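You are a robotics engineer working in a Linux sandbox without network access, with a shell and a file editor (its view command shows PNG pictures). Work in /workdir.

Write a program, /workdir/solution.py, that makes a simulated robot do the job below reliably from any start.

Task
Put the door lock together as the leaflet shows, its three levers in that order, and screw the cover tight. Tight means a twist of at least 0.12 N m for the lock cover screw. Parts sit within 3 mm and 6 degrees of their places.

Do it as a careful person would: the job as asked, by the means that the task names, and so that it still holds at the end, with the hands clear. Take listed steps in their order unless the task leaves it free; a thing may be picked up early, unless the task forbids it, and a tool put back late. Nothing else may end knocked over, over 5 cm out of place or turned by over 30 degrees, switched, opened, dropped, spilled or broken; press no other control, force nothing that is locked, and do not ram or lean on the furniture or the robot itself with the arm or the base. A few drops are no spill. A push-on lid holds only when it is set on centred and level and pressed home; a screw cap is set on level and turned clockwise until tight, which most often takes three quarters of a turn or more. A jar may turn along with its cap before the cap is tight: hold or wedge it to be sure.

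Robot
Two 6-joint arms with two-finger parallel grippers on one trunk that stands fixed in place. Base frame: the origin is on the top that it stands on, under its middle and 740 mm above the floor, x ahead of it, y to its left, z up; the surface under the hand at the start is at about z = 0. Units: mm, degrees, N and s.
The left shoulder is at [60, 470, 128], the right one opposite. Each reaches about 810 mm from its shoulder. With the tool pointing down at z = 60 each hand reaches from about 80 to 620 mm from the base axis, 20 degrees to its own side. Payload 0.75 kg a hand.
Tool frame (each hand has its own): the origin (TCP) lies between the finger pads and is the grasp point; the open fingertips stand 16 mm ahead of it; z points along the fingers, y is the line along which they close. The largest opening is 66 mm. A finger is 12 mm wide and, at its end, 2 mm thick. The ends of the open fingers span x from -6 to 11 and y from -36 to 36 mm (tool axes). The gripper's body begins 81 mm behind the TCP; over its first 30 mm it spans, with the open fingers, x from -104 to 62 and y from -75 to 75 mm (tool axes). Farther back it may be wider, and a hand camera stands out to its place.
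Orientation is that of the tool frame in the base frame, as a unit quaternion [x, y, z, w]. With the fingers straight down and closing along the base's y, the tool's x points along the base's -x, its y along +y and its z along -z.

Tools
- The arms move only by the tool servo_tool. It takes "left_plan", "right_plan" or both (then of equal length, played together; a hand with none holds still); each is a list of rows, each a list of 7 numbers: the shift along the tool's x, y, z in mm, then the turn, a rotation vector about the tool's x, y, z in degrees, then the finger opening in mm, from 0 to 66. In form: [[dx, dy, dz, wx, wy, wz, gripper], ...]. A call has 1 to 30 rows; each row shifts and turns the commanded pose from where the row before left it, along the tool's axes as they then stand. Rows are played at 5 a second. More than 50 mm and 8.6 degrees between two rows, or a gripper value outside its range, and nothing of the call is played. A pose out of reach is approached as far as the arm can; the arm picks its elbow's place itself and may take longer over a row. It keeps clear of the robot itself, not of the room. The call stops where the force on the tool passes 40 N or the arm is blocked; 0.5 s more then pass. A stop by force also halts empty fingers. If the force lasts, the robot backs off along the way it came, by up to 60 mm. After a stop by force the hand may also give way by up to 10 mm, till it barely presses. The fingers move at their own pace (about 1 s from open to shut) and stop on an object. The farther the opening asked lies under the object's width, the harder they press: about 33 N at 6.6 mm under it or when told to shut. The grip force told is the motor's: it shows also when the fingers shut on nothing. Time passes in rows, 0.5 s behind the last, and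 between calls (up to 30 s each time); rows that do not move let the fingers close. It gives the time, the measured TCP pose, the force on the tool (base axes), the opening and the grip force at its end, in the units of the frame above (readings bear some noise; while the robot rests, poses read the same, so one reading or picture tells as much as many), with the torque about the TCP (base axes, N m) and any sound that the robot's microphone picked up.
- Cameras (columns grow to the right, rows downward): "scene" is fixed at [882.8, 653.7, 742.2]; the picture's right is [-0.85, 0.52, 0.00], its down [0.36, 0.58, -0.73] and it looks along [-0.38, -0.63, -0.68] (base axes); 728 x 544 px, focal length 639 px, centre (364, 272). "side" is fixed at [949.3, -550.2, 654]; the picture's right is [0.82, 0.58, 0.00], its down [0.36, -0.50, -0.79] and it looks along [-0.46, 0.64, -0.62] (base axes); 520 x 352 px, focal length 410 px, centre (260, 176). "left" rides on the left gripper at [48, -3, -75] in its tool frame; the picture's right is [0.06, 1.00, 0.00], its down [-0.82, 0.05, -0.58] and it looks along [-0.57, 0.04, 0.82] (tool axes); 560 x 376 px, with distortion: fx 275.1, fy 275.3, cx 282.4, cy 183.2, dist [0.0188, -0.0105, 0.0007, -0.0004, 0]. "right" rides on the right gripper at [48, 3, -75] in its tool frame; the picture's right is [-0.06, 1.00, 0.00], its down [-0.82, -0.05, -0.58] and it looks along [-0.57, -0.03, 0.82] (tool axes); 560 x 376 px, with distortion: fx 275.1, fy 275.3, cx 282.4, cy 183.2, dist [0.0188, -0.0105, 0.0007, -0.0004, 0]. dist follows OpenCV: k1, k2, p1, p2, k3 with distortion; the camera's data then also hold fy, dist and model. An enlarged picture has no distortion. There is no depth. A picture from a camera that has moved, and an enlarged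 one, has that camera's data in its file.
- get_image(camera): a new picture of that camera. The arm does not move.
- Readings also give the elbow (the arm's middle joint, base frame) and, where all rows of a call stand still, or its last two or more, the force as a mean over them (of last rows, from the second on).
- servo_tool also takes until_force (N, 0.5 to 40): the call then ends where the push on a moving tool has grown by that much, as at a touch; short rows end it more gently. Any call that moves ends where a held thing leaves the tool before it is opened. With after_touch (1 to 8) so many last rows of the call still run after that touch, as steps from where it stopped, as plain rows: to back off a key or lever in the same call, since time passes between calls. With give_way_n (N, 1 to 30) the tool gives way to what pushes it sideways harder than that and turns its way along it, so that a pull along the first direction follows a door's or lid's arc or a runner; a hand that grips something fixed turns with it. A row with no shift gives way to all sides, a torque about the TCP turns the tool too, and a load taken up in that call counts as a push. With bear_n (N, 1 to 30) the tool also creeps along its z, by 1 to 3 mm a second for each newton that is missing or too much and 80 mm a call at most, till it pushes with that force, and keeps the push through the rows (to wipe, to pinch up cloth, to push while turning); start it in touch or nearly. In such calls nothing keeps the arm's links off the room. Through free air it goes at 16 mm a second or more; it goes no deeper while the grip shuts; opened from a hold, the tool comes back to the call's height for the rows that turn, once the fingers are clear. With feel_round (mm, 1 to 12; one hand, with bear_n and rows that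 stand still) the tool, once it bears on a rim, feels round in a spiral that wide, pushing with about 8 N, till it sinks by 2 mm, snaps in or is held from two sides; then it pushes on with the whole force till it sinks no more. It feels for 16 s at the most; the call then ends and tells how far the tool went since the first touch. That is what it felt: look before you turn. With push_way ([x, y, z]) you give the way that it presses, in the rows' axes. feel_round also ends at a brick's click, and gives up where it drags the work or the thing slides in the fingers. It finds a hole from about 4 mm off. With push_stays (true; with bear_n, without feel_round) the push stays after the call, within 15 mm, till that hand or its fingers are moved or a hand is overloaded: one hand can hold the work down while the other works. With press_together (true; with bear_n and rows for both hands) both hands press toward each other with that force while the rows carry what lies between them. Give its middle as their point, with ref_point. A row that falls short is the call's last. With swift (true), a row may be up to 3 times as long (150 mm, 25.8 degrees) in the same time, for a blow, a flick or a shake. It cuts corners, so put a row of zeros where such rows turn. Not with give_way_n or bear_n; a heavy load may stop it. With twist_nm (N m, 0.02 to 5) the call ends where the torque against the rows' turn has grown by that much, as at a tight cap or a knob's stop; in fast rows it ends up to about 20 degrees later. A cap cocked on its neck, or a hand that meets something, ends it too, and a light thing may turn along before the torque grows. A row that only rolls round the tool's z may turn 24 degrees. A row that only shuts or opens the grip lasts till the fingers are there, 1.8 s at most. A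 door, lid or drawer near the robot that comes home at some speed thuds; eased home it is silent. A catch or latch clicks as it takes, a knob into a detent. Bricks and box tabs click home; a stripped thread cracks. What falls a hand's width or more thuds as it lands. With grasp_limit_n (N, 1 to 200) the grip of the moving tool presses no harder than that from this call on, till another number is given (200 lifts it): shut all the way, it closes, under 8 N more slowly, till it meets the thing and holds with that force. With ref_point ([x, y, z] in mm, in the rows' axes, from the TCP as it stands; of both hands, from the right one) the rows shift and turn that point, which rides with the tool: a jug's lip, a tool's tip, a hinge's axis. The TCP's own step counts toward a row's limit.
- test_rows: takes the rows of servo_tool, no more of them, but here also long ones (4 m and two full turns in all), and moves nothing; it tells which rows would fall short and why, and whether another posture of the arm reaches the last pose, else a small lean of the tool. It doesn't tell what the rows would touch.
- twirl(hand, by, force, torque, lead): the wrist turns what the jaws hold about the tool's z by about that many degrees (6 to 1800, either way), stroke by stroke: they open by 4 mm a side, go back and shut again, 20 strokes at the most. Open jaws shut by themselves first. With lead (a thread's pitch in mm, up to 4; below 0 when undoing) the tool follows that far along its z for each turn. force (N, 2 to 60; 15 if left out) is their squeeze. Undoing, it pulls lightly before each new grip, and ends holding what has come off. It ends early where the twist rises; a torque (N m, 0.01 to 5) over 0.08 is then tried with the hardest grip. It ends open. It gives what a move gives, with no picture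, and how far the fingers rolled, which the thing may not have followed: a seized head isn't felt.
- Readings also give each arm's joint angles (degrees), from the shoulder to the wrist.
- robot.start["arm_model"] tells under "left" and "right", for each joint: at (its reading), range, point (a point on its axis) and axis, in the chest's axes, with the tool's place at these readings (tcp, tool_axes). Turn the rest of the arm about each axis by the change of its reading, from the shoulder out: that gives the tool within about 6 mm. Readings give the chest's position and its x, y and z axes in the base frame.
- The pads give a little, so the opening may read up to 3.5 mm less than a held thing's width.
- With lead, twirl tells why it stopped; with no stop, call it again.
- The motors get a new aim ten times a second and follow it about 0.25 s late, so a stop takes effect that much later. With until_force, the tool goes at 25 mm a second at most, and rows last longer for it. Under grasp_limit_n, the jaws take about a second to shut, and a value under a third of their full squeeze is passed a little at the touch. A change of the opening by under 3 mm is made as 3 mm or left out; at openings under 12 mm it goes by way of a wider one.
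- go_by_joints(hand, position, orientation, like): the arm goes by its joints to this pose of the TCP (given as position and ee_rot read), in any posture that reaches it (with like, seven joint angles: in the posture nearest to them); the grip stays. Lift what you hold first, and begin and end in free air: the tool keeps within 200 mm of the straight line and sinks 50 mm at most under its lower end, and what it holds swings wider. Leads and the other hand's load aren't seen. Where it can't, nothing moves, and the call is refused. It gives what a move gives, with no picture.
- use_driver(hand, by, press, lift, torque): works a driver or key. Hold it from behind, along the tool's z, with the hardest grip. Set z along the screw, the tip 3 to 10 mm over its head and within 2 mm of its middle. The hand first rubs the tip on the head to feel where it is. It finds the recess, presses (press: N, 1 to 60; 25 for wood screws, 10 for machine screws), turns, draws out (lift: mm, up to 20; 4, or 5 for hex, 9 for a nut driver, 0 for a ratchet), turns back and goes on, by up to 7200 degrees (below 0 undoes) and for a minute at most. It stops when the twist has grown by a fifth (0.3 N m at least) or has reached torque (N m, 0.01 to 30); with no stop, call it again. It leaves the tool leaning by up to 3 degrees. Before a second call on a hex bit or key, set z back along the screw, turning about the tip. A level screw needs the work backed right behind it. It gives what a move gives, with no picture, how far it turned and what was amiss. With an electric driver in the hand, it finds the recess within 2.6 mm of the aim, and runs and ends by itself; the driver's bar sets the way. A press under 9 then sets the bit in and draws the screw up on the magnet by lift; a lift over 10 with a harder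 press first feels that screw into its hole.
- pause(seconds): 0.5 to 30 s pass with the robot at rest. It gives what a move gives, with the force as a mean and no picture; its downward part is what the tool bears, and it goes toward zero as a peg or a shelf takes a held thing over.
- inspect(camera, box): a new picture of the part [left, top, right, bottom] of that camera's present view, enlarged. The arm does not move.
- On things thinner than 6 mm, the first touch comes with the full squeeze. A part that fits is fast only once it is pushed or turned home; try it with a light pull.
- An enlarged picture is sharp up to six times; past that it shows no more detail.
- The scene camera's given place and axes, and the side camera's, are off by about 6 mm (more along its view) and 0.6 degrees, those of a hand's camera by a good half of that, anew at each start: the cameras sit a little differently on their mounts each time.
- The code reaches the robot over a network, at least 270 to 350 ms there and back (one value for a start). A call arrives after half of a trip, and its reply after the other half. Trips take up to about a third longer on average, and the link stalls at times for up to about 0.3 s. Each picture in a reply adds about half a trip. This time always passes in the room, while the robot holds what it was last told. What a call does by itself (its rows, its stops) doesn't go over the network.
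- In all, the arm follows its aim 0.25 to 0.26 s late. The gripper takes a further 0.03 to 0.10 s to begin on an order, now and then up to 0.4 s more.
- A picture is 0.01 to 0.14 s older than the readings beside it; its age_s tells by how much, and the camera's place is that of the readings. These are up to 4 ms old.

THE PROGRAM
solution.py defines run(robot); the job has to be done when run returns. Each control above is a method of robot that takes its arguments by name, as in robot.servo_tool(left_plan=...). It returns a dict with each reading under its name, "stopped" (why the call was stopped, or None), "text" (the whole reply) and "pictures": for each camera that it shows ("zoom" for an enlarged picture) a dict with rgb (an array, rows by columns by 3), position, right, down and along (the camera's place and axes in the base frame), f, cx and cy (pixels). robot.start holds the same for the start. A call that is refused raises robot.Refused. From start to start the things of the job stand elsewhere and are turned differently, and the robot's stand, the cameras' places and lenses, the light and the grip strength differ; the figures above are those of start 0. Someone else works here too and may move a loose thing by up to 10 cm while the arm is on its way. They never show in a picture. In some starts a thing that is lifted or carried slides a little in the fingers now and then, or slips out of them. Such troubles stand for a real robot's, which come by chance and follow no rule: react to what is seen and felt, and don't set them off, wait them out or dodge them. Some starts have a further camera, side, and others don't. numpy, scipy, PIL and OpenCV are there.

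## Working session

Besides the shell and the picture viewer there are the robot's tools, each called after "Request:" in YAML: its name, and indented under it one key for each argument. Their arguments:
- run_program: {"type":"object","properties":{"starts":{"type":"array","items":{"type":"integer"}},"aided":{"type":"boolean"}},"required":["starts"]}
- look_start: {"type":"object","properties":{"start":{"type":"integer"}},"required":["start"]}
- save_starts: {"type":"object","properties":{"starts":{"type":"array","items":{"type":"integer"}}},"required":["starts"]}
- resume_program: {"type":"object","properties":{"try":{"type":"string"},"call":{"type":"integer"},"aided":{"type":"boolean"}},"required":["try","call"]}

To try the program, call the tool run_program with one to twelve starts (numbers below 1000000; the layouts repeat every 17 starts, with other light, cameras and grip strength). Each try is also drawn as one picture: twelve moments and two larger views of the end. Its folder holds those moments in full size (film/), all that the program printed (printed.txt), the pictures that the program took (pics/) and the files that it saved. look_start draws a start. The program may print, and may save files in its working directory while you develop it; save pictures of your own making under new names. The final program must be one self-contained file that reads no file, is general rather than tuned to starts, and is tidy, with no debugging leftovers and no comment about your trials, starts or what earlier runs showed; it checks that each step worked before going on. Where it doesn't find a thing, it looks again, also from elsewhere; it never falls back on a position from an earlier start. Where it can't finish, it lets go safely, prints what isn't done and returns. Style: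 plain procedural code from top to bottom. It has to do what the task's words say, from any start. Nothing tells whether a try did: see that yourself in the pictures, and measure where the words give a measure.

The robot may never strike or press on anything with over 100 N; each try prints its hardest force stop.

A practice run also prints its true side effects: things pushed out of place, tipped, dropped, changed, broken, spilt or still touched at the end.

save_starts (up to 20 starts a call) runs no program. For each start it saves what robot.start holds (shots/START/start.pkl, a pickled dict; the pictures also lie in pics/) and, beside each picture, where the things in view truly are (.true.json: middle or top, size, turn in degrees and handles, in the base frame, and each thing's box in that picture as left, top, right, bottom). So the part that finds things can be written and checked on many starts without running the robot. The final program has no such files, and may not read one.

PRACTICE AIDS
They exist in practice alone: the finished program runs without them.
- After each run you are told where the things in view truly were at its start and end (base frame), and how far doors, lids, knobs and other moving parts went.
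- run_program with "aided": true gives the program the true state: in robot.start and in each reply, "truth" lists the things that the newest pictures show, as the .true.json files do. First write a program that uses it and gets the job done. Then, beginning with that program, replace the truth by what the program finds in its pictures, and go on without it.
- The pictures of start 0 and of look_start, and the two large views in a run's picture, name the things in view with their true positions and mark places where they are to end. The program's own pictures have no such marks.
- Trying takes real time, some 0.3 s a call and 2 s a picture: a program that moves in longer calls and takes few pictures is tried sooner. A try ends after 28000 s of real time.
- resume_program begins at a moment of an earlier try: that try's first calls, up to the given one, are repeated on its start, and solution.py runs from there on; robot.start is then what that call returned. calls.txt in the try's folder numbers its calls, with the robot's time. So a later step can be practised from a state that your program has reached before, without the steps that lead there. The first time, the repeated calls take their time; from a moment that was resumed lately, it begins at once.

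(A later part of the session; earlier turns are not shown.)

```bash
cd /workdir; cat src/75_paths.py src/78_locate.py src/80_grips.py
```

```text
# ---------------------------------------------------------------- keeping clear


def load_of(hand):
    return next((name for name in things() if carrier[name] == hand), None)


def surroundings(*left_out):
    """The placed models of everything that does not ride on a hand."""
    return [(MODELS[name], place(name), radius_of(name)) for name in things()
            if name not in left_out and carrier[name] not in HANDS]


def other_hand(hand):
    return HANDS[hand == "left"]


def partner(hand):
    """The other hand as an obstacle."""
    return [(gripper(66), tip(other_hand(hand)), 220)]


def room(model, T, scene, far=30.0):
    """The gap between a placed model and the bench or anything in the scene."""
    corners = apply(T, model["corners"])
    low, high = corners.min(0), corners.max(0)
    far = min(far, low[2])
    for other, pose, radius in scene:
        if (pose[:3, 3] + radius + max(far, 0) > low).all() and (pose[:3, 3] - radius - max(far, 0) < high).all():
            far = apart(model, T, other, pose, far)
    return far


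def arm_room(hand, wrists):
    """The gap between the arm's links and the leaflet, the one thing tall enough to meet them, by the place of the wrist."""
    if "leaflet" not in state:
        return np.full(wrists.shape[:-1], 100.0)
    start, upper = shoulder[hand][:3, 3], norm(UPPER)
    way, span = unit(wrists - start), norm(wrists - start, axis=-1, keepdims=True).clip(60, 590)
    along = (upper ** 2 + span ** 2 - FORE ** 2) / (2 * span)
    elbows = start + along * way + np.sqrt(upper ** 2 - along ** 2) * unit(UP - way * way[..., 2:])
    points = np.concatenate([np.linspace(start, elbows, 12)[4:], np.linspace(elbows, start + span * way, 8)[1:]])
    local = apply(inv(place("leaflet") @ shift(0, -96, 0) @ rx(60.6)), points)
    return norm((np.abs(local) * (1, 0, 0) + local * (0, 1, 1) - (210, 304, 0)).clip(0), axis=-1).min(0) - 40


def brushing(hand, wrists):
    """The cost of an arm that comes close to the leaflet."""
    return ((12 - arm_room(hand, wrists)).clip(0) / 10) ** 2


def strain(hand, T):
    """0 for a pose that the arm holds with ease, rising to 1 at the limits of its reach and joints."""
    q = solve(hand, T) - state[hand][:6]
    margin = np.minimum(q - LIMITS[0], LIMITS[1] - q).min(-1)
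    return np.nan_to_num(np.max([0 * margin, (58 - q[..., 2]) / 32, 1 - margin / 12, (32 - q[..., 4]) / 18], axis=0), nan=9)


def raised(q, degrees):
    return q + np.array([0, -1, 0.2, 0, 0.8, 0]) * degrees


def ways_to(hand, T):
    """The knots of ever higher ways to T, in joint readings."""
    start, goal = joints[hand], readings_for(hand, T)
    yield [start, goal]
    for lift in (4, 8, 14, 22, 32):
        yield [start, raised(start, lift), raised(goal, lift), goal]
    with contextlib.suppress(Trouble):
        up, down = (readings_for(hand, shift(0, 0, 70) @ pose) for pose in (tip(hand), T))
        for lift in (0, 14, 32):
            yield [start, up, raised(up, lift), raised(down, lift), down, goal]


def travel(hand, T, width=None):
    """Go to T by the joints, as high above the things as it takes."""
    scene, load = surroundings() + partner(hand), load_of(hand)
    model = gripper(round(max(width or opening[hand], width_of(hand))))

    def free(q):
        pose = links(hand, q + joint_errors(hand, q))[2]
        least = room(model, pose, scene)
        return np.r_[room(MODELS[load], pose @ state[load], scene, least) if load else least, arm_room(hand, wrist_of(pose)) / 2]

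    needed, choices = np.min([free(joints[hand]) - 1, free(readings_for(hand, T)) - 1, (20, 6)], axis=0), []
    for knots in ways_to(hand, T):
        path = [q for a, b in zip(knots, knots[1:]) for q in joint_path(hand, a, b)]
        choices.append(((needed - np.min([free(q) for q in path], axis=0)).clip(0).sum(), path))
        if choices[-1][0] == 0:
            break
    play(hand, min(choices, key=lambda item: item[0])[1], width)


def park(hand):
    now["witnesses"].discard(hand)
    T = shift(330, 560 * np.sign(shoulder[hand][1, 3]), 200) @ DOWN
    if not near(tip(hand), T, 30, 15):
        travel(hand, T)


def make_way_for(hand):
    park(other_hand(hand))


def nearer_hand(point):
    return min(HANDS, key=lambda hand: norm(point[:2] - shoulder[hand][:2, 3]))


def facing_pose(hand, point, lean, roll, veer=0.0):
    """The hand at the point, leaning outward from its shoulder and rolled about its own axis."""
    return shift(*point) @ rz(heading(point - shoulder[hand][:3, 3]) + veer) @ ry(-lean) @ rz(roll) @ DOWN


def lookout(hand, point, distance, lean=0):
    """A free pose from which the hand's camera sees the point between the open fingers, from about that far and that lean."""
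    mount, poses, costs = state[hand + " camera"], [], []
    for farther, leant, (roll, veer) in itertools.product((0, 30, 70, 120), range(0, 50, 8),
                                                          ((0, 0), (-40, 0), (40, 0), (180, 0), (0, -25), (0, 25))):
        sight = apply(shift(*mount[:3, 3]) @ ry(-20), (0, 0, distance + farther))
        poses.append(facing_pose(hand, point, leant, roll, veer) @ shift(*-sight))
        costs.append(abs(leant - lean) / 30 + farther / 40 + (abs(roll) + abs(veer)) / 60)
    poses, scene, marks = np.array(poses), surroundings(), point + np.vstack([dots((-8, 8), (-8, 8), 0), (0, 0, 15)])
    hard, eyes = strain(hand, poses), np.repeat((poses @ mount)[:, :3, 3], len(marks), axis=0)
    screens = [(silhouette(20, False), tip(other_hand(hand)))]
    screens += [(model, T) for model, T, radius in scene if radius > 70 and depth_in(model["solids"], apply(inv(T), point)) < 0]
    covered = [hidden(model, apply(inv(T), np.tile(marks, (len(poses), 1))), apply(inv(T), eyes), 2) for model, T in screens]
    costs = costs + hard + brushing(hand, wrist_of(poses)) + 3 * np.any(covered, axis=0).reshape(len(poses), -1).mean(1)
    for k in np.argsort(costs):
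        if hard[k] < 0.8 and room(gripper(66), poses[k], scene) >= 24 and room(gripper(66), poses[k], partner(hand), 60) >= 60:
            return poses[k]
    raise Trouble("the %s hand finds no place to look from" % hand)


def call_witness(hand, point):
    """Have the other hand's camera watch from the side what this hand does at the point."""
    other = other_hand(hand)
    if other not in now["witnesses"]:
        with contextlib.suppress(Trouble):
            travel(other, lookout(other, point, 320, 40), 66)
            now["witnesses"].add(other)
# ---------------------------------------------------------------- looking until a thing is found


def look_over(point, distance=230, lean=0, hand=None):
    """Bring a hand's camera, the nearer one's if none is named, over a point."""
    hand = hand or nearer_hand(point)
    make_way_for(hand)
    travel(hand, lookout(hand, point, distance, lean), None if load_of(hand) else 66)
    return hand


def look_at_furniture(camera, point, reach):
    """See anew the boards and the case, which slide easily, where they come within reach of a point."""
    for name in FURNITURE[:3]:
        if name in state and depth_in(MODELS[name]["solids"][:1], apply(inv(place(name)), (*point[:2], 5))) > -reach:
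            any(look_at(camera, name, LIKELY[name], adrift(name, *astray)) for astray in ((4, 2), (25, 8)))


def find_in_seat(name, camera, point):
    """Whether a thing that was lost near its seat is in it, or lies askew in it."""
    base = BASES.get(name)
    if base not in state or norm((place(base) @ SEATS[name])[:2, 3] - point[:2]) > 40:
        return False
    for sunk in (0, 2.4, 4.8) if name in SCREWS else (0,):
        believe(name, shift(0, 0, -sunk) @ SEATS[name], (1, 1, 1, 3, 3, 3), on=base)
        view = look_at(camera, name, 0.45 if name == "driver" else 0.6)
        if view and (name not in LEVERS or painted(name, place(name), view) > 0.62) and (judge(name) or name in PLAY):
            return True
    forget(name)
    return False


def find_from_close_by(name, point, reach, lean=0):
    try:
        hand = look_over(np.r_[point[:2], 15], 330 if name in FURNITURE else 230, lean)
    except Trouble:
        return False
    if name not in FURNITURE:
        look_at_furniture(hand, point, 60)
    return find_in_seat(name, hand, point) or find_with(name, hand, point, reach)


def comb(name, zones):
    return any(find_from_close_by(name, zone + (x, y, 0), 110) for zone in zones for x in (-70, 80) for y in (-85, 85))


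def locate(name):
    """Find a thing that is unknown or was missed: around its last place, then all over the bench, from afar and from close by."""
    if name in state and name not in now["missed"]:
        return
    last, zones = now["missed"].pop(name, None), zones_for(name)
    if name not in FURNITURE:
        forget(name)
    if last is not None:
        if any(find_from_close_by(name, last, 125, lean) for lean in (0, 40)):
            return
        now["mistaken"].setdefault(name, []).append(last)
    for hand in HANDS:
        park(hand)
    if not find_from_afar(name, zones if last is None else [last] + zones) and not comb(name, zones):
        now["missed"][name], now["mistaken"][name] = zones[0] if last is None else last, []
        raise Trouble("the %s is nowhere to be seen" % name)


def examine(hand, name):
    """See a thing from close by and, unless it is in its seat, whether it rather lies another way up or round."""
    view = insist(hand, name, 0.45, adrift(name, 5, 4))
    if judge(name):
        return
    T, middle, firm = place(name), shift(*MIDDLES[name]), np.diag(1.0 / first_spread(name, True) ** 2)
    twins = [T @ middle @ flip(180) @ inv(middle) for flip in (rx, ry, rz)]
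    twins = [shift(0, 0, corners_of(name)[:, 2].min() - corners_of(name, twin)[:, 2].min()) @ twin for twin in twins]
    score, rivals = rated(name, view, T, 0.3, firm)[0], [rated(name, view, twin, 1.5, firm) for twin in twins]
    if score < 0.72:
        rivals += [search(name, view, apply(T, MIDDLES[name]), attitudes) for attitudes in ATTITUDES[name]]
    best = max(rivals, key=lambda item: item[0])
    if best[0] > max(score + 0.03, 0.55):
        enter(name, view, *best[1:])


def survey():
    """Calibrate the hands' cameras and learn where everything lies; what stays hidden is sought again when its turn comes."""
    for hand in HANDS:
        park(hand)
        calibrate_fingers(hand)
    for name in FURNITURE:
        if name not in state:
            find_from_afar(name, zones_for(name))
    locate("tool board")
    believe("driver", SEATS["driver"], (1, 1, 1, 3, 3, 3), on="tool board")
    now["home"].add("driver")
    loose = ["cover", *LEVERS[::-1], "dead bolt", "latch", "follower", "spring", *SCREWS]
    for name in loose:
        if name not in state:
            find_from_afar(name, zones_for(name)[:1])
    for name in ("tool board", "case", "parts board"):
        locate(name)
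        look_at(look_over(place(name)[:3, 3] + 20 * UP), name, 0.36)
    for name in loose:
        if name in SCREWS and name in state and not look_at(look_over(place(name)[:3, 3]), name, 0.55, adrift(name, 3, 10)):
            forget(name)
        if name not in state:
            comb(name, zones_for(name)[:1])
    return True
# ---------------------------------------------------------------- ways to hold a thing, and its seat in the case


def pinches(points, spins, width, depths, leans=range(-50, 51, 10), cost=0.0):
    """Rows of (pose of the fingertips on the thing, its width there, cost); a deep grip is better than a shallow one."""
    return [(shift(*point) @ spin @ ry(lean) @ rz(flip) @ DOWN @ shift(0, 0, depth), width, cost + (max(depths) - depth) / 6)
            for point, spin, lean, flip, depth in itertools.product(points, spins, leans, (0, 180), depths)]


def around(axis, step=15):
    return [axis(a) for a in range(0, 360, step)]


ROUND = range(-180, 180, 10)
GRIPS = {
    "latch": pinches(dots((-12, -4, 6), 0, 4.6), around(rx, 180), 8.1, (-0.5, 1, 2.5), ROUND)
    + pinches(dots((-12, -4, 6), 0, 4.6), [rx(90), rx(-90)], 9.3, (0.5, 2)),
    "follower": pinches([(0, 0, 12)], around(rz), 16.1, (0, 2, 4))
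    + pinches([(0, 0, 7.8)], [rz(90)], 32, (1.5, 3), ROUND, 1.0) + pinches([(0, 0, 3)], [rx(180)], 14.1, (1.5,), cost=0.5)
    + pinches([(0, 0, 10.9)], [T @ ry(a) @ shift(-4.5, 0, 0) for T in around(rz) for a in (45, 55, 65, 80)], 16.1, (0.5,), [0], 1.0),
    "spring": pinches([(0, 0, 0)], around(rx, 10), 9.8, (1, 2.2)),
    "dead bolt": pinches(dots((-36, -33), 0, 9), [rx(0)], 21.8, (0, 1.5)) + pinches([(-52, 0, 7)], [rx(0)], 21.8, (0, 3), cost=0.8)
    + pinches([(-38, 0, 6.2)], around(rx, 180), 21.8, (0, 3), ROUND, 0.6) + pinches([(-38, 0, 6.2)], [rx(90), rx(-90)], 12.5, (0, 4)),
    **dict.fromkeys(LEVERS, [grip for x, cost in ((-17, 0), (-21, 0.2), (-4, 2)) for depths, more in (((2.5, 3.5), 0), ((0.2, 1.1), 1.5))
                             for grip in pinches([(x, 0, 1.5)], around(rx, 180), 20.2, depths, ROUND, cost + more)]
                    + pinches([(5, 0, 1.5)], [rx(90), rx(-90)], 3, (0, 3))),
    "cover": pinches([(2, 2, 9)], around(rz), 22.2, (0, 2, 4)),
    **dict.fromkeys(SCREWS, pinches([(0, 0, 11.8)], around(rz, 10), 9, (0.7, 1.7, 2.7), range(0, 121, 8))
                    + pinches([(0, 0, 4.3)], around(rz, 10), 4.7, (1.3,), (64, 76, 88, 100, 125, 140, 155), 0.5)
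                    + pinches([(0, 0, 7)], [T @ rx(-76) for T in around(rz, 10)], 15, (2.4,), (-15, 0, 15), 1.0)),
    "driver": [(T @ shift(TIP[0, 3], 0, 0), *rest) for T, *rest in pinches([(0, 0, 72)], around(rz, 180), 32.2, (8,), [0])]
    + pinches([(0, 0, 72)], around(rz), 33.3, (4,), range(20, 91, 10), 1.0),
    "case": pinches(dots((-58, -30, 0, 30, 58), (-45.5, 45.5), 40), [rz(0)], 3, (4, 7), range(-40, 41, 10))
    + pinches(dots(71.5, (-30, 0, 30), 40), [rz(90)], 3, (4, 7), range(-40, 41, 10))}
GRIPS = {name: tuple(map(np.array, zip(*rows))) for name, rows in GRIPS.items()}

FROM_BEHIND = np.where(np.arange(len(GRIPS["driver"][0])) < 4, 0, np.inf)

PARTS = ["latch", "follower", "spring", "dead bolt", *LEVERS, "cover", *SCREWS]
SEATS = {"latch": shift(-32.8, 27, FLOOR + 0.7), "follower": shift(2, 2, FLOOR) @ rz(45.5), "spring": shift(36.7, 27.1, FLOOR + 4.9),
         "dead bolt": shift(-26, -26, FLOOR), **{name: shift(-5, -26, FLOOR + 3 + 3 * k) for k, name in enumerate(LEVERS)},
         "cover": shift(0, 0, WALL + 0.2), **{name: shift(x, y, 41) for name, (x, y) in zip(SCREWS, SCREW_HOLES)},
         "driver": shift(60, 75, 9.5) @ rz(90)}
BASES = {**dict.fromkeys(PARTS, "case"), "driver": "tool board"}
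ALIKE = {"follower": around(rz, 180), "spring": [a @ b for a in around(rz, 180) for b in around(rx, 10)],
         **dict.fromkeys(SCREWS + ["driver"], around(rz, 10))}
# The ways in which a part can shift in its seat.
PLAY = {**dict.fromkeys(["latch", "dead bolt"], [shift(x, 0, 0) for x in (-2, 0, 3)]), "follower": [rz(a) for a in (-8, 0, 10)],
        "spring": [np.eye(4), shift(0, 0, 5) @ ry(24), shift(0, 0, 5) @ ry(-24)],
        **dict.fromkeys(LEVERS, [shift(25, 0, 0) @ rz(a) @ shift(-25, 0, 0) for a in (-3.5, 0, 3.5)])}
# How high above its seat a part may be let go, and by how much it may be rolled on its way in.
DROPS = {"spring": (2.5, 3.5, 4.5), "dead bolt": (0, 1.5, 3, 4.5), **dict(zip(LEVERS, ((5, 6.5, 8), (2, 3.5, 5), (0, 1.5, 2.5, 3.5, 4.5))))}
ROLLS = {"latch": (0, -4, 4), "dead bolt": (0, -4, 4), **dict.fromkeys(LEVERS, (0, -5, 5))}


def rough_grips(name):
    """Level pinches across a thing just as it lies, for when none of its proper grips can be had."""
    T, rows = place(name), []
    skin, middle = apply(T, MODELS[name]["skin"]), apply(T, GRIPS[name][0][:, :3, 3].mean(0))
    for yaw, aside, height in itertools.product(range(0, 180, 15), (0, -3, 3), (0.8, 3, 6, 9, 12)):
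        base = shift(*middle[:2], skin[:, 2].min() + height) @ rz(yaw) @ shift(aside, 0, 0)
        x, y, z = apply(inv(base), skin).T
        held = (np.abs(x) < 7) & (z > 0)
        across = y[held]
        if len(across) and np.ptp(across) < 45 and z[held].max() > min(height, 4):
            spins = [inv(T) @ base @ shift(0, (across.min() + across.max()) / 2, 0) @ ry(lean) @ shift(0, 0, abs(lean) / 12)
                     for lean in (0, -15, 15, -30, 30)]
            rows += pinches([(0, 0, 0)], spins, np.ptp(across), (0,), [0], np.ptp(across) / 4 + abs(aside) / 4 + height / 4)
    return tuple(map(np.array, zip(*rows)))


def slant(T):
    """The cost of a hand that leans, above all sideways or with its camera low."""
    lean, side = np.degrees(np.arccos((-T[..., 2, 2]).clip(-1, 1))), np.degrees(np.arcsin(np.abs(T[..., 2, 1]).clip(0, 1)))
    return np.where(lean < 58, (lean / 40) ** 3 + np.minimum((side / 7) ** 2, side / 12) + T[..., 2, 0].clip(None, 0) ** 2, np.inf)


def relief(points):
    """The height of what stands on the bench around these points, the case and the leaflet apart."""
    heights = np.zeros((400, 250), np.uint8)
    bodies = [apply(place(name), body) for name in things() if not set(chain(name)) & {"case", "leaflet", *HANDS}
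              for body in MODELS[name]["bodies"]]
    for body in sorted(bodies, key=lambda body: body[:, 2].max()):
        cv2.fillConvexPoly(heights, cv2.convexHull((body[:, :2] / 4 + (0, 200)).round().astype(np.int32)), body[:, 2].max())
    cells = np.nan_to_num(points[..., :2] / 4 + (0, 200)).round().astype(int).clip(0, (249, 399))
    return cv2.dilate(heights, np.ones((7, 7)))[cells[..., 1], cells[..., 0]]


def body_room(T):
    """The gap between the corners of the gripper's body and the bench, the leaflet or the things that stand about."""
    points = np.vstack([BODY, fence(83, 75, -97) - (25, 0, 0)]) @ np.swapaxes(T[..., :3, :3], -1, -2) + T[..., None, :3, 3]
    gaps = points[..., 2] - (relief(points) - 10.0).clip(0)
    if "leaflet" in state:
        gaps = np.minimum(gaps, -depth_in(MODELS["leaflet"]["solids"], apply(inv(place("leaflet")), points)))
    return gaps.min(-1)


def effort(hand, T):
    """The cost of holding the hand at T, or at each pose of a stack."""
    hard = strain(hand, T)
    return np.where((hard < 0.85) & (body_room(T) > 12), 4 * hard ** 2, np.inf) + slant(T) + brushing(hand, wrist_of(T))


def seatings(name):
    """The poses, in its base's frame, in which a thing may be brought to its seat."""
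    return np.array([SEATS[name] @ rx(roll) @ alike for roll in ROLLS.get(name, [0]) for alike in ALIKE.get(name, [np.eye(4)])])


def around_seat(name):
    """A thing's base with the parts that go in before it, in the base's frame."""
    before = PARTS[:PARTS.index(name)] if name in PARTS else []
    return [(MODELS[other], SEATS.get(other, np.eye(4)), radius_of(other)) for other in [BASES[name]] + before]


def drop_for(name, seating, grip, width):
    """How high above its seat a part in this grip is best let go, and the cost of the fingers' want of room there."""
    scene, choices = around_seat(name), []
    for drop in DROPS.get(name, [0]):
        free = room(gripper(round(width + 1.5)), shift(0, 0, drop) @ seating @ grip, scene, 2.5)
        choices.append((tightness(free) + drop / 8, drop))
        if free >= 2.5:
            break
    return min(choices)


def tightness(free, wanted=2.5):
    return np.inf if free < 0.1 else max(wanted - free, 0) ** 2 / 4


@functools.cache
def seatable(name):
    """Rows of (grip, pose of the fingertips in the base's frame, cost) that bring a thing to its seat."""
    poses, widths, _ = GRIPS[name]
    known, out = {}, []
    for seating in seatings(name):
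        tips = seating @ poses
        for k in np.flatnonzero((tips[:, 2, 2] < -0.55) & (np.abs(tips[:, 2, 1]) < 0.088)):
            key = tuple(tips[k].round(1).flat)
            if key not in known:
                cost, drop = drop_for(name, seating, poses[k], widths[k]) if fits_between(name, poses[k], widths[k]) else (np.inf, 0)
                known[key] = shift(0, 0, drop) @ tips[k], cost
            if known[key][1] < np.inf:
                out.append((k, *known[key]))
    return tuple(map(np.array, zip(*out)))


def fits_between(name, pose, width):
    """Whether the fingers touch the thing only where they are meant to."""
    return name == "spring" or apart(fingers(round(width + 1, 1)), pose, MODELS[name], np.eye(4), 1) > 0
```

```bash
cd /workdir; cat src/82_pick.py src/83_regrasp.py src/84_seat.py
```

```text
# ---------------------------------------------------------------- picking up and putting down


def backed(T, mm):
    """T moved up by mm, square to the line along which the fingers close."""
    return shift(*unit(UP - T[2, 1] * T[:3, 1]) * mm) @ T


def grip_room(name, pose, width, scene):
    """The cost of the fingers' want of room in taking this grip on a thing, and the opening to come with."""
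    T, choices = place(name) @ pose, []
    free = room(gripper(round(width)), T, scene, 2.5) if fits_between(name, pose, width) else 0
    for spare, cost in ((15, 0), (9, 0.4), (5, 1.2)) if free > 0.1 else ():
        model, beside = gripper(round(width + spare)), 4
        for mm in (4, 9, 18, 30, 45):
            beside = room(model, backed(T, mm), scene + [(MODELS[name], place(name), radius_of(name))], beside)
        under = room(model, T, scene, free)
        choices.append((tightness(under) / 2 + tightness(beside, 4) + cost, round(width + spare)))
        if beside == 4 and under >= free - 0.2:
            break
    return min(choices, default=(np.inf, 66))


def best_grip(hand, name, grips, later):
    """The best of these grips on a thing, with its cost; later is what each grip costs afterwards."""
    poses, widths, extra = grips
    costs, scene, best = extra + later + effort(hand, place(name) @ poses), surroundings(name), dict(cost=np.inf)
    for k in np.argsort(costs):
        if costs[k] >= best["cost"]:
            break
        cost, width = grip_room(name, poses[k], widths[k], scene)
        if costs[k] + cost < best["cost"]:
            best = dict(cost=costs[k] + cost, pose=poses[k], width=widths[k], least=widths[k] - 4.5, opening=width)
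    return best


def seat_costs(hand, name):
    """What it costs to bring a part to its seat, for each grip."""
    k, tips, costs = seatable(name)
    out = np.full(len(GRIPS[name][0]), np.inf)
    np.minimum.at(out, k, costs + effort(hand, place(BASES[name]) @ tips))
    return out


def miss(name, why):
    now["missed"][name] = place(name)[:3, 3]
    raise Trouble("the %s %s" % (name, why))


def insist(camera, name, least, astray=np.zeros(6)):
    return look_at(camera, name, least, astray) or miss(whole(name), "is not where it was")


def reach_for(hand, name, grip):
    """Bring the open fingers to a grip, looking at the thing on the way down."""
    def pose():
        return place(name) @ grip["pose"]
    planned, model, scene = pose(), gripper(grip["opening"]), surroundings(name)
    wide = max([grip["opening"]] + [width for width in (36, 50, 66) if room(gripper(width), backed(planned, 45), scene) >= 12])
    if wide < 66:
        set_fingers(hand, wide)
    travel(hand, backed(planned, 45), wide)
    insist(hand, name, 0.42 if name in ("case", "cover") else 0.5, adrift(name, 3, 4))
    if not near(planned, pose(), 30, 12) or room(model, backed(pose(), 4), surroundings(name), 1) < 0:
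        raise Trouble("the %s lies otherwise than it seemed" % name)
    glide(hand, backed(pose(), 16), 15, width=grip["opening"])
    settle(hand, backed(pose(), 14), 2.5, 4, 2)
    insist(hand, name, 0.42, adrift(name, 1.5, 2))
    glide(hand, backed(pose(), 3), 6)
    under = apply(pose(), model["corners"])[:, 2].min() - corners_of(name)[:, 2].min() + lift_of(name)
    if name in LEVERS + SCREWS and abs(lift_of(name)) < 3 and under < 2.5:
        # A thin thing is taken with the fingertips resting on what it lies on.
        settle(hand, shift(0, 0, 2.5 - under) @ pose(), 1, 1, 1.2, 12)
        glide(hand, shift(0, 0, -1.5 - under) @ pose(), 2, free=False)
    else:
        settle(hand, pose(), 1.2, 0.7, 1.2, 12)


def grasp(hand, name, grip):
    """Shut the fingers on the thing."""
    if not grip["least"] < set_fingers(hand, 0, 3) < grip["width"] + 2.5:
        loosen(whole(name), adrift(whole(name), 3, 8))
        raise Trouble("the fingers did not get hold of the %s" % name)


def pick(hand, name, grip):
    reach_for(hand, name, grip)
    now["home"].discard(name)
    grasp(hand, name, grip)
    axis = place(name)[:3, 2]
    way = 55 * axis if name == "driver" and axis[2] > 0.9 else 35 * UP
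    hand_over(name, hand)
    loosen(name, (0.8, 1.2, 0.8, 2, 2, 3))
    glide(hand, shift(*way) @ tip(hand), 8, free=False)
    check_load(hand, name)
    now["fumbles"][name] = 0
    now["hemmed"].discard(name)


def check_load(hand, name):
    """See how the thing now lies in the fingers."""
    loosen(name, (0.3, 0.1, 0.3, 0.3, 1, 0.3))
    if width_of(hand) < 0.5 or not any(look_at(hand, name, 0.38, adrift(name, *astray)) for astray in ((2, 4), (6, 14))):
        raise Trouble("the %s is not in the fingers as it should be" % name)


def let_go(hand, width, onto=None):
    """Open the fingers without a jerk and draw them up."""
    relax(hand)
    load = load_of(hand)
    if load:
        hand_over(load, onto)
        loosen(load, (0.8, 0.8, 1.5, 2, 2, 2))
    set_fingers(hand, min(width, 66), 3)
    start = tip(hand)
    play(hand, [readings_for(hand, backed(start, mm)) for mm in (4, 8, 13, 20, 30, 42)], free=False)
# ---------------------------------------------------------------- putting a thing down to take it anew

YAWS = np.array(around(rz))
# Pairs of an attitude in which a thing may be let go on the bench, and the one in which it then comes to rest.
TOPPLES = [(rx(roll), rx(0)) for roll in (0, -20, 20, -40, 40, -55, 55)] + [(ry(pitch), rx(0)) for pitch in (-20, 20, -68, 68, -76, 76)]
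RESTS = {
    "follower": TOPPLES[:3] + [(rx(side * roll), rx(side * 90)) for side in (-1, 1) for roll in (90, 105)],
    "spring": [(T, T) for T in around(rx, 10)], "cover": TOPPLES[:1],
    "driver": [(rx(98) @ T, rx(98) @ T) for T in around(rz)],
    **dict.fromkeys(["latch", "dead bolt"], TOPPLES), **dict.fromkeys(LEVERS, TOPPLES + [(rx(180), rx(180))]),
    **dict.fromkeys(SCREWS, [(rx(tilt) @ T, rx(76) @ T) for T in around(rz, 10) for tilt in (56, 76, 110)])}
TOLL = 3.0


def gaps_on_bench(points, bodies):
    """How far these points, given as complex numbers, are from the footprints of the bodies."""
    free = np.ones((700, 500), np.uint8)
    for corners in bodies:
        cv2.fillConvexPoly(free, cv2.convexHull((corners[:, :2] / 2 + (0, 350)).round().astype(np.int32)), 0)
    gaps = 2 * cv2.distanceTransform(free, cv2.DIST_L2, 5).clip(0, 500)
    return gaps[(points.imag / 2 + 350).round().astype(int).clip(0, 699), (points.real / 2).round().astype(int).clip(0, 499)]


def free_spot(hand, name):
    """A bare place on the bench or a board, near the thing, where the hand can lean in any direction."""
    points = (np.arange(280, 571, 10)[:, None] + 1j * np.arange(-500, 501, 10)).ravel()
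    others = [corners_of(other) for other in things() if other != name and carrier[other] not in HANDS]
    tall = [corners for corners in others if corners[:, 2].max() > 40]
    costs = ((SIZES[name] + 30 - gaps_on_bench(points, others)).clip(0) * 8 + (150 - gaps_on_bench(points, tall)).clip(0)
             + np.abs(np.abs(points - complex(*shoulder[hand][:2, 3])) - 360) + 0.2 * np.abs(points - complex(*place(name)[:2, 3])))
    return shift(points[costs.argmin()].real, points[costs.argmin()].imag, 0)


def on_bench(name, attitude):
    T = attitude @ shift(*-MIDDLES[name])
    return shift(0, 0, -corners_of(name, T)[:, 2].min()) @ T


def footing(name, attitude, spot):
    """Where a thing in this attitude is put down, and how far the fingers can go below it there.

    An upturned lever goes on the follower's ring, where fingers that lean enough to turn it over can take it."""
    if name in LEVERS and attitude[2, 2] < -0.9:
        return place("parts board") @ shift(55, -30, 13.5), 4.5
    return spot, 0.0


def spot_costs(hand, name, spot, attitude, grips, widths):
    """The cost, by yaw and grip, of holding a thing on the spot; and by grip, how high it has to be for the fingers' sake."""
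    tips, (spot, below) = on_bench(name, attitude) @ grips, footing(name, attitude, spot)
    drops = (0.8 - below - tips[:, 2, 3] + 5 * np.abs(tips[:, 2, 0]) + (widths / 2 + 5) * np.abs(tips[:, 2, 1])).clip(0)
    costs, good = np.full((len(YAWS), len(grips)), np.inf), (slant(tips) < 7) & (drops < 7)
    costs[:, good] = effort(hand, spot @ YAWS[:, None] @ tips[good])
    return costs, drops


def put_costs(hand, name, spot, later, grips, widths):
    """The cost, by way of resting, yaw and grip, of putting a thing down and taking it again; and the drops."""
    poses, spans, extra = GRIPS[name]
    useful, rows = np.isfinite(later), []
    for attitude, rest in RESTS[name]:
        costs, drops = spot_costs(hand, name, spot, attitude, grips, widths)
        if np.isfinite(costs).any():
            again, lifts = spot_costs(hand, name, spot, rest, poses[useful], spans[useful])
            costs += (again + (extra + later)[useful] + np.where(lifts > 0, np.inf, 0)).min(1, initial=np.inf)[:, None]
        rows.append((costs + TOLL + drops / 3 + norm(gap(attitude, rest)) / 40, drops))
    return tuple(map(np.array, zip(*rows)))


def detour_costs(hand, name, spot, later):
    """What each grip costs afterwards, if the thing may be put down once more on its way."""
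    return np.minimum(later, put_costs(hand, name, spot, later, *GRIPS[name][:2])[0].min((0, 1)))


def put_plan(hand, name, spot, later):
    """The cost and pose of the best way to put down a thing as it lies in the fingers."""
    grip, scene = inv(state[name]), surroundings(name)
    costs, drops = (table[..., 0] for table in put_costs(hand, name, spot, later, grip[None], np.array([width_of(hand)])))
    for way, yaw in zip(*np.unravel_index(np.argsort(costs, axis=None)[:40], costs.shape)):
        attitude = RESTS[name][way][0]
        T = shift(0, 0, drops[way] + 0.5) @ footing(name, attitude, spot)[0] @ YAWS[yaw] @ on_bench(name, attitude)
        if costs[way, yaw] < np.inf and room(gripper(width_of(hand) + 6), shift(0, 0, 4) @ T @ grip, scene) > 3:
            return costs[way, yaw], T
    return np.inf, None


def put_down(hand, name, T):
    """Set the held thing on the bench at T, and see where it comes to rest."""
    goal = T @ inv(state[name])
    travel(hand, shift(0, 0, 25) @ goal)
    glide(hand, shift(0, 0, 3) @ goal, 8)
    settle(hand, goal, 5, 1, 3, free=False)
    let_go(hand, width_of(hand) + 8)
    now["missed"][name] = place(name)[:3, 3]


def rake(hand, name):
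    """Draw a thing that offers no grip toward open ground, with the shut fingertips on top of it."""
    model, T, scene = MODELS[name], place(name), surroundings(name)
    rise = apply(T, model["bodies"][0].mean(0)) + np.outer(np.arange(0, 40, 0.5), UP)
    top = rise[np.argmax(depth_in(model["solids"], apply(inv(T), rise)) < 0)]
    skin, ways = apply(T, model["skin"]), np.exp(1j * np.radians(np.arange(0, 360, 15)))
    bodies = [apply(pose, body) for other, pose, _ in scene for body in other["bodies"]]
    bodies = [body for body in bodies if body[:, 2].max() > skin[:, 2].min() + 2]
    gaps = sum(gaps_on_bench(skin[:, :2] @ (1, 1j) + mm * ways[:, None], bodies).min(1).clip(0, 30) for mm in (8, 20, 35))
    pull = shift(35 * ways[gaps.argmax()].real, 35 * ways[gaps.argmax()].imag, 0)
    poses = np.array([facing_pose(hand, top, lean, roll) for lean in (0, 15, 30) for roll in range(-135, 180, 45)])
    costs = effort(hand, poses) + [tightness(min(room(gripper(0), end @ pose, scene) for end in (np.eye(4), pull))) for pose in poses]
    if costs.min() < np.inf:
        start = poses[costs.argmin()]
        set_fingers(hand, 0)
        travel(hand, backed(start, 30))
        glide(hand, backed(start, 5), 8)
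        settle(hand, backed(start, 3), 1.5, 1)
        glide(hand, backed(start, -6), 2, free=False)
        glide(hand, pull @ backed(start, -6), 4, free=False)
        let_go(hand, 0)
    miss(name, "offers the %s hand no grip" % hand)
# ---------------------------------------------------------------- bringing a thing to its seat

# The height above its seat at which a thing first meets its base, and how far off its seat it may be left.
ENTRIES = {"latch": 15, "follower": 4.6, "spring": 12.3, "dead bolt": 22, **dict(zip(LEVERS, (19, 16, 13))), "cover": 6.2,
           **dict.fromkeys(SCREWS, 5.2), "driver": 36}
SLACK = {**dict.fromkeys(PARTS, (2.4, 5)), "latch": (2, 5), "follower": (2.4, 4.5), "spring": (2.8, 6), "cover": (2, 1.6),
         **dict.fromkeys(SCREWS, (2.5, 12)), "driver": (8, 14)}
LANDED = 2.6    # a thing that stops less than this above its goal has arrived


def seat_plan(hand, name, options):
    """The cost, pose and drop of the best of these ways to seat a thing as it lies in the fingers."""
    grip = inv(state[name])
    costs, choices = effort(hand, place(BASES[name]) @ options @ grip), []
    for i in np.argsort(costs)[:4]:
        cost, drop = drop_for(name, options[i], grip, width_of(hand) + 1)
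        choices.append((costs[i] + cost, options[i], drop))
    return min(choices, key=lambda item: item[0])


def look_at_seat(hand, name):
    """See the held thing and the base under it in the same light."""
    base = BASES[name]
    seat = corners_of(name, place(base) @ SEATS[name])
    check_load(hand, name)
    loosen(base, adrift(base, 0.2, 0.1))
    if name == "cover":
        seen = look_from_afar(name, base)
    else:
        view = zoom(hand, np.vstack([seat, corners_of("case")[8:16]]), 10) if base == "case" else zoom(hand, seat, 40)
        seen = observe(base, view, 0.42, adrift(base, 1, 1))
    if not seen:
        miss(base, "is not where it was")
    if name in SCREWS:
        look_from_afar(name, "cover")
        view = zoom(hand, np.vstack([seat, corners_of(name)]), 5)
        observe(name, view, 0.45)
        observe("cover", view, 0.55, adrift(base, 1, 0))


def look_from_afar(name, base):
    """See a thing together with its base by each camera that stands off. Tells whether any shows the base."""
    seen = False
    for camera in fixed_cameras() + list(now["witnesses"]):
        view = zoom(camera, np.vstack([corners_of(name), corners_of(base)]), 8)
        seen |= observe(base, view, 0.48, adrift(whole(base), 1, 0.5))
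        observe(name, view, 0.55 if name in SCREWS else 0.48)
    return seen


def sink(hand, goal, beyond):
    """Lower the hand to goal and this far beyond in short steps, bearing lightly and steering where it catches."""
    push, caught, left = np.zeros(2), 0, gap(goal, tip(hand))[2]
    while left > 0.7 - beyond and caught < (2 if left < LANDED else 5):
        play(hand, [readings_for(hand, shift(*push, max(left - 3.5 - min(caught, 1), -0.3 - beyond)) @ goal)], free=False)
        off = gap(goal, tip(hand))
        push, caught = (push / 2, 0) if left - off[2] > 0.8 else ((push - 0.7 * off[:2]).clip(-4, 4), caught + 1)
        left = off[2]


def offsets_for(name):
    """How far along the case from its seat a part goes in, and is left.

    The latch goes in with its tail clear of the guides and is then drawn out; the spring goes midway between that tail and its stop."""
    if name == "spring" and "latch" in state:
        return (np.clip((inv(place("case")) @ place("latch") - SEATS["latch"])[0, 3], -1, 3) / 2,) * 2
    return (1.3, -1.0) if name == "latch" else (0.0, 0.0)


def insert(hand, name, seating, drop):
    """Lower the held thing into its seat and let it go. Where it catches, look again and try a little aside."""
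    def goal(height, aside=0j):
        return place(BASES[name]) @ shift(aside.real, aside.imag, height) @ seating @ inv(state[name])
    travel(hand, goal(ENTRIES[name] + 16))
    if name in SCREWS + ["cover"]:
        call_witness(hand, place(name)[:3, 3] - 20 * UP)
    look_at_seat(hand, name)
    entering, staying = offsets_for(name)
    for aside in entering + np.r_[0, 0, 1.6 * np.exp(2.5j * np.arange(5))]:
        glide(hand, goal(ENTRIES[name] + 5), 6, free=False)
        look_at_seat(hand, name)
        settle(hand, goal(ENTRIES[name] + 2.5, aside), 0.7, 1.5, 0.6, 10)
        sink(hand, goal(drop, aside), 0 if name in LEVERS else 1.5)
        look_at_seat(hand, name)
        if gap(goal(drop), tip(hand))[2] < LANDED:
            break
    else:
        raise Trouble("the %s does not go down into its seat" % name)
    if name in ("latch", "spring", "dead bolt"):
        settle(hand, goal(drop + gap(goal(drop), tip(hand))[2] + 0.2, staying), 0.7, 1.5, 2, 6, free=False)
    let_go(hand, width_of(hand) + 5, BASES[name])


def nearest_seat(name):
    """Of the poses in which a thing is in its seat, the one most like the pose that it has."""
    T = inv(place(BASES[name])) @ place(name)
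    return max((SEATS[name] @ alike for alike in ALIKE.get(name, [np.eye(4)])), key=lambda seat: (seat * T)[:3, :3].sum())


def seat_error(name):
    """How far a thing is from its seat, in mm and degrees; a screw or the driver may be lower."""
    step = gap(nearest_seat(name), inv(place(BASES[name])) @ place(name))
    if name in SCREWS + ["driver"]:
        return norm(step[:3].clip((-np.inf, -np.inf, 0))), angle(place(name)[:3, 2], UP)
    return norm(step[:3]), norm(step[4:] if name == "spring" else step[3:])


def judge(name):
    """Note whether a thing that has just been seen is in its seat; the cover is then one with the case."""
    now["home"].discard(name)
    if all(np.less(seat_error(name), SLACK[name])):
        now["home"].add(name)
        hand_over(name, BASES[name])
        if name == "cover":
            believe(name, SEATS[name], (0.2, 0.2, 0.1, 0.05, 0.05, 0.2), on="case")
    return name in now["home"]


def seated(name):
    return name in now["home"] and name not in now["missed"]


def review(hand, name):
    """Look, with open fingers, at how a thing has come to rest on its base."""
    set_fingers(hand, 66, 4)
    if name == "cover":
        look_from_afar(name, "case")
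        look_over(place(name)[:3, 3], 280, 25, hand)
    look_at(hand, BASES[name], 0.42, adrift(BASES[name], 1, 1))
    insist(hand, name, 0.42, adrift(name, 2, 5))
    if name in SCREWS or not judge(name):
        look_from_afar(name, BASES[name])
        judge(name)
```

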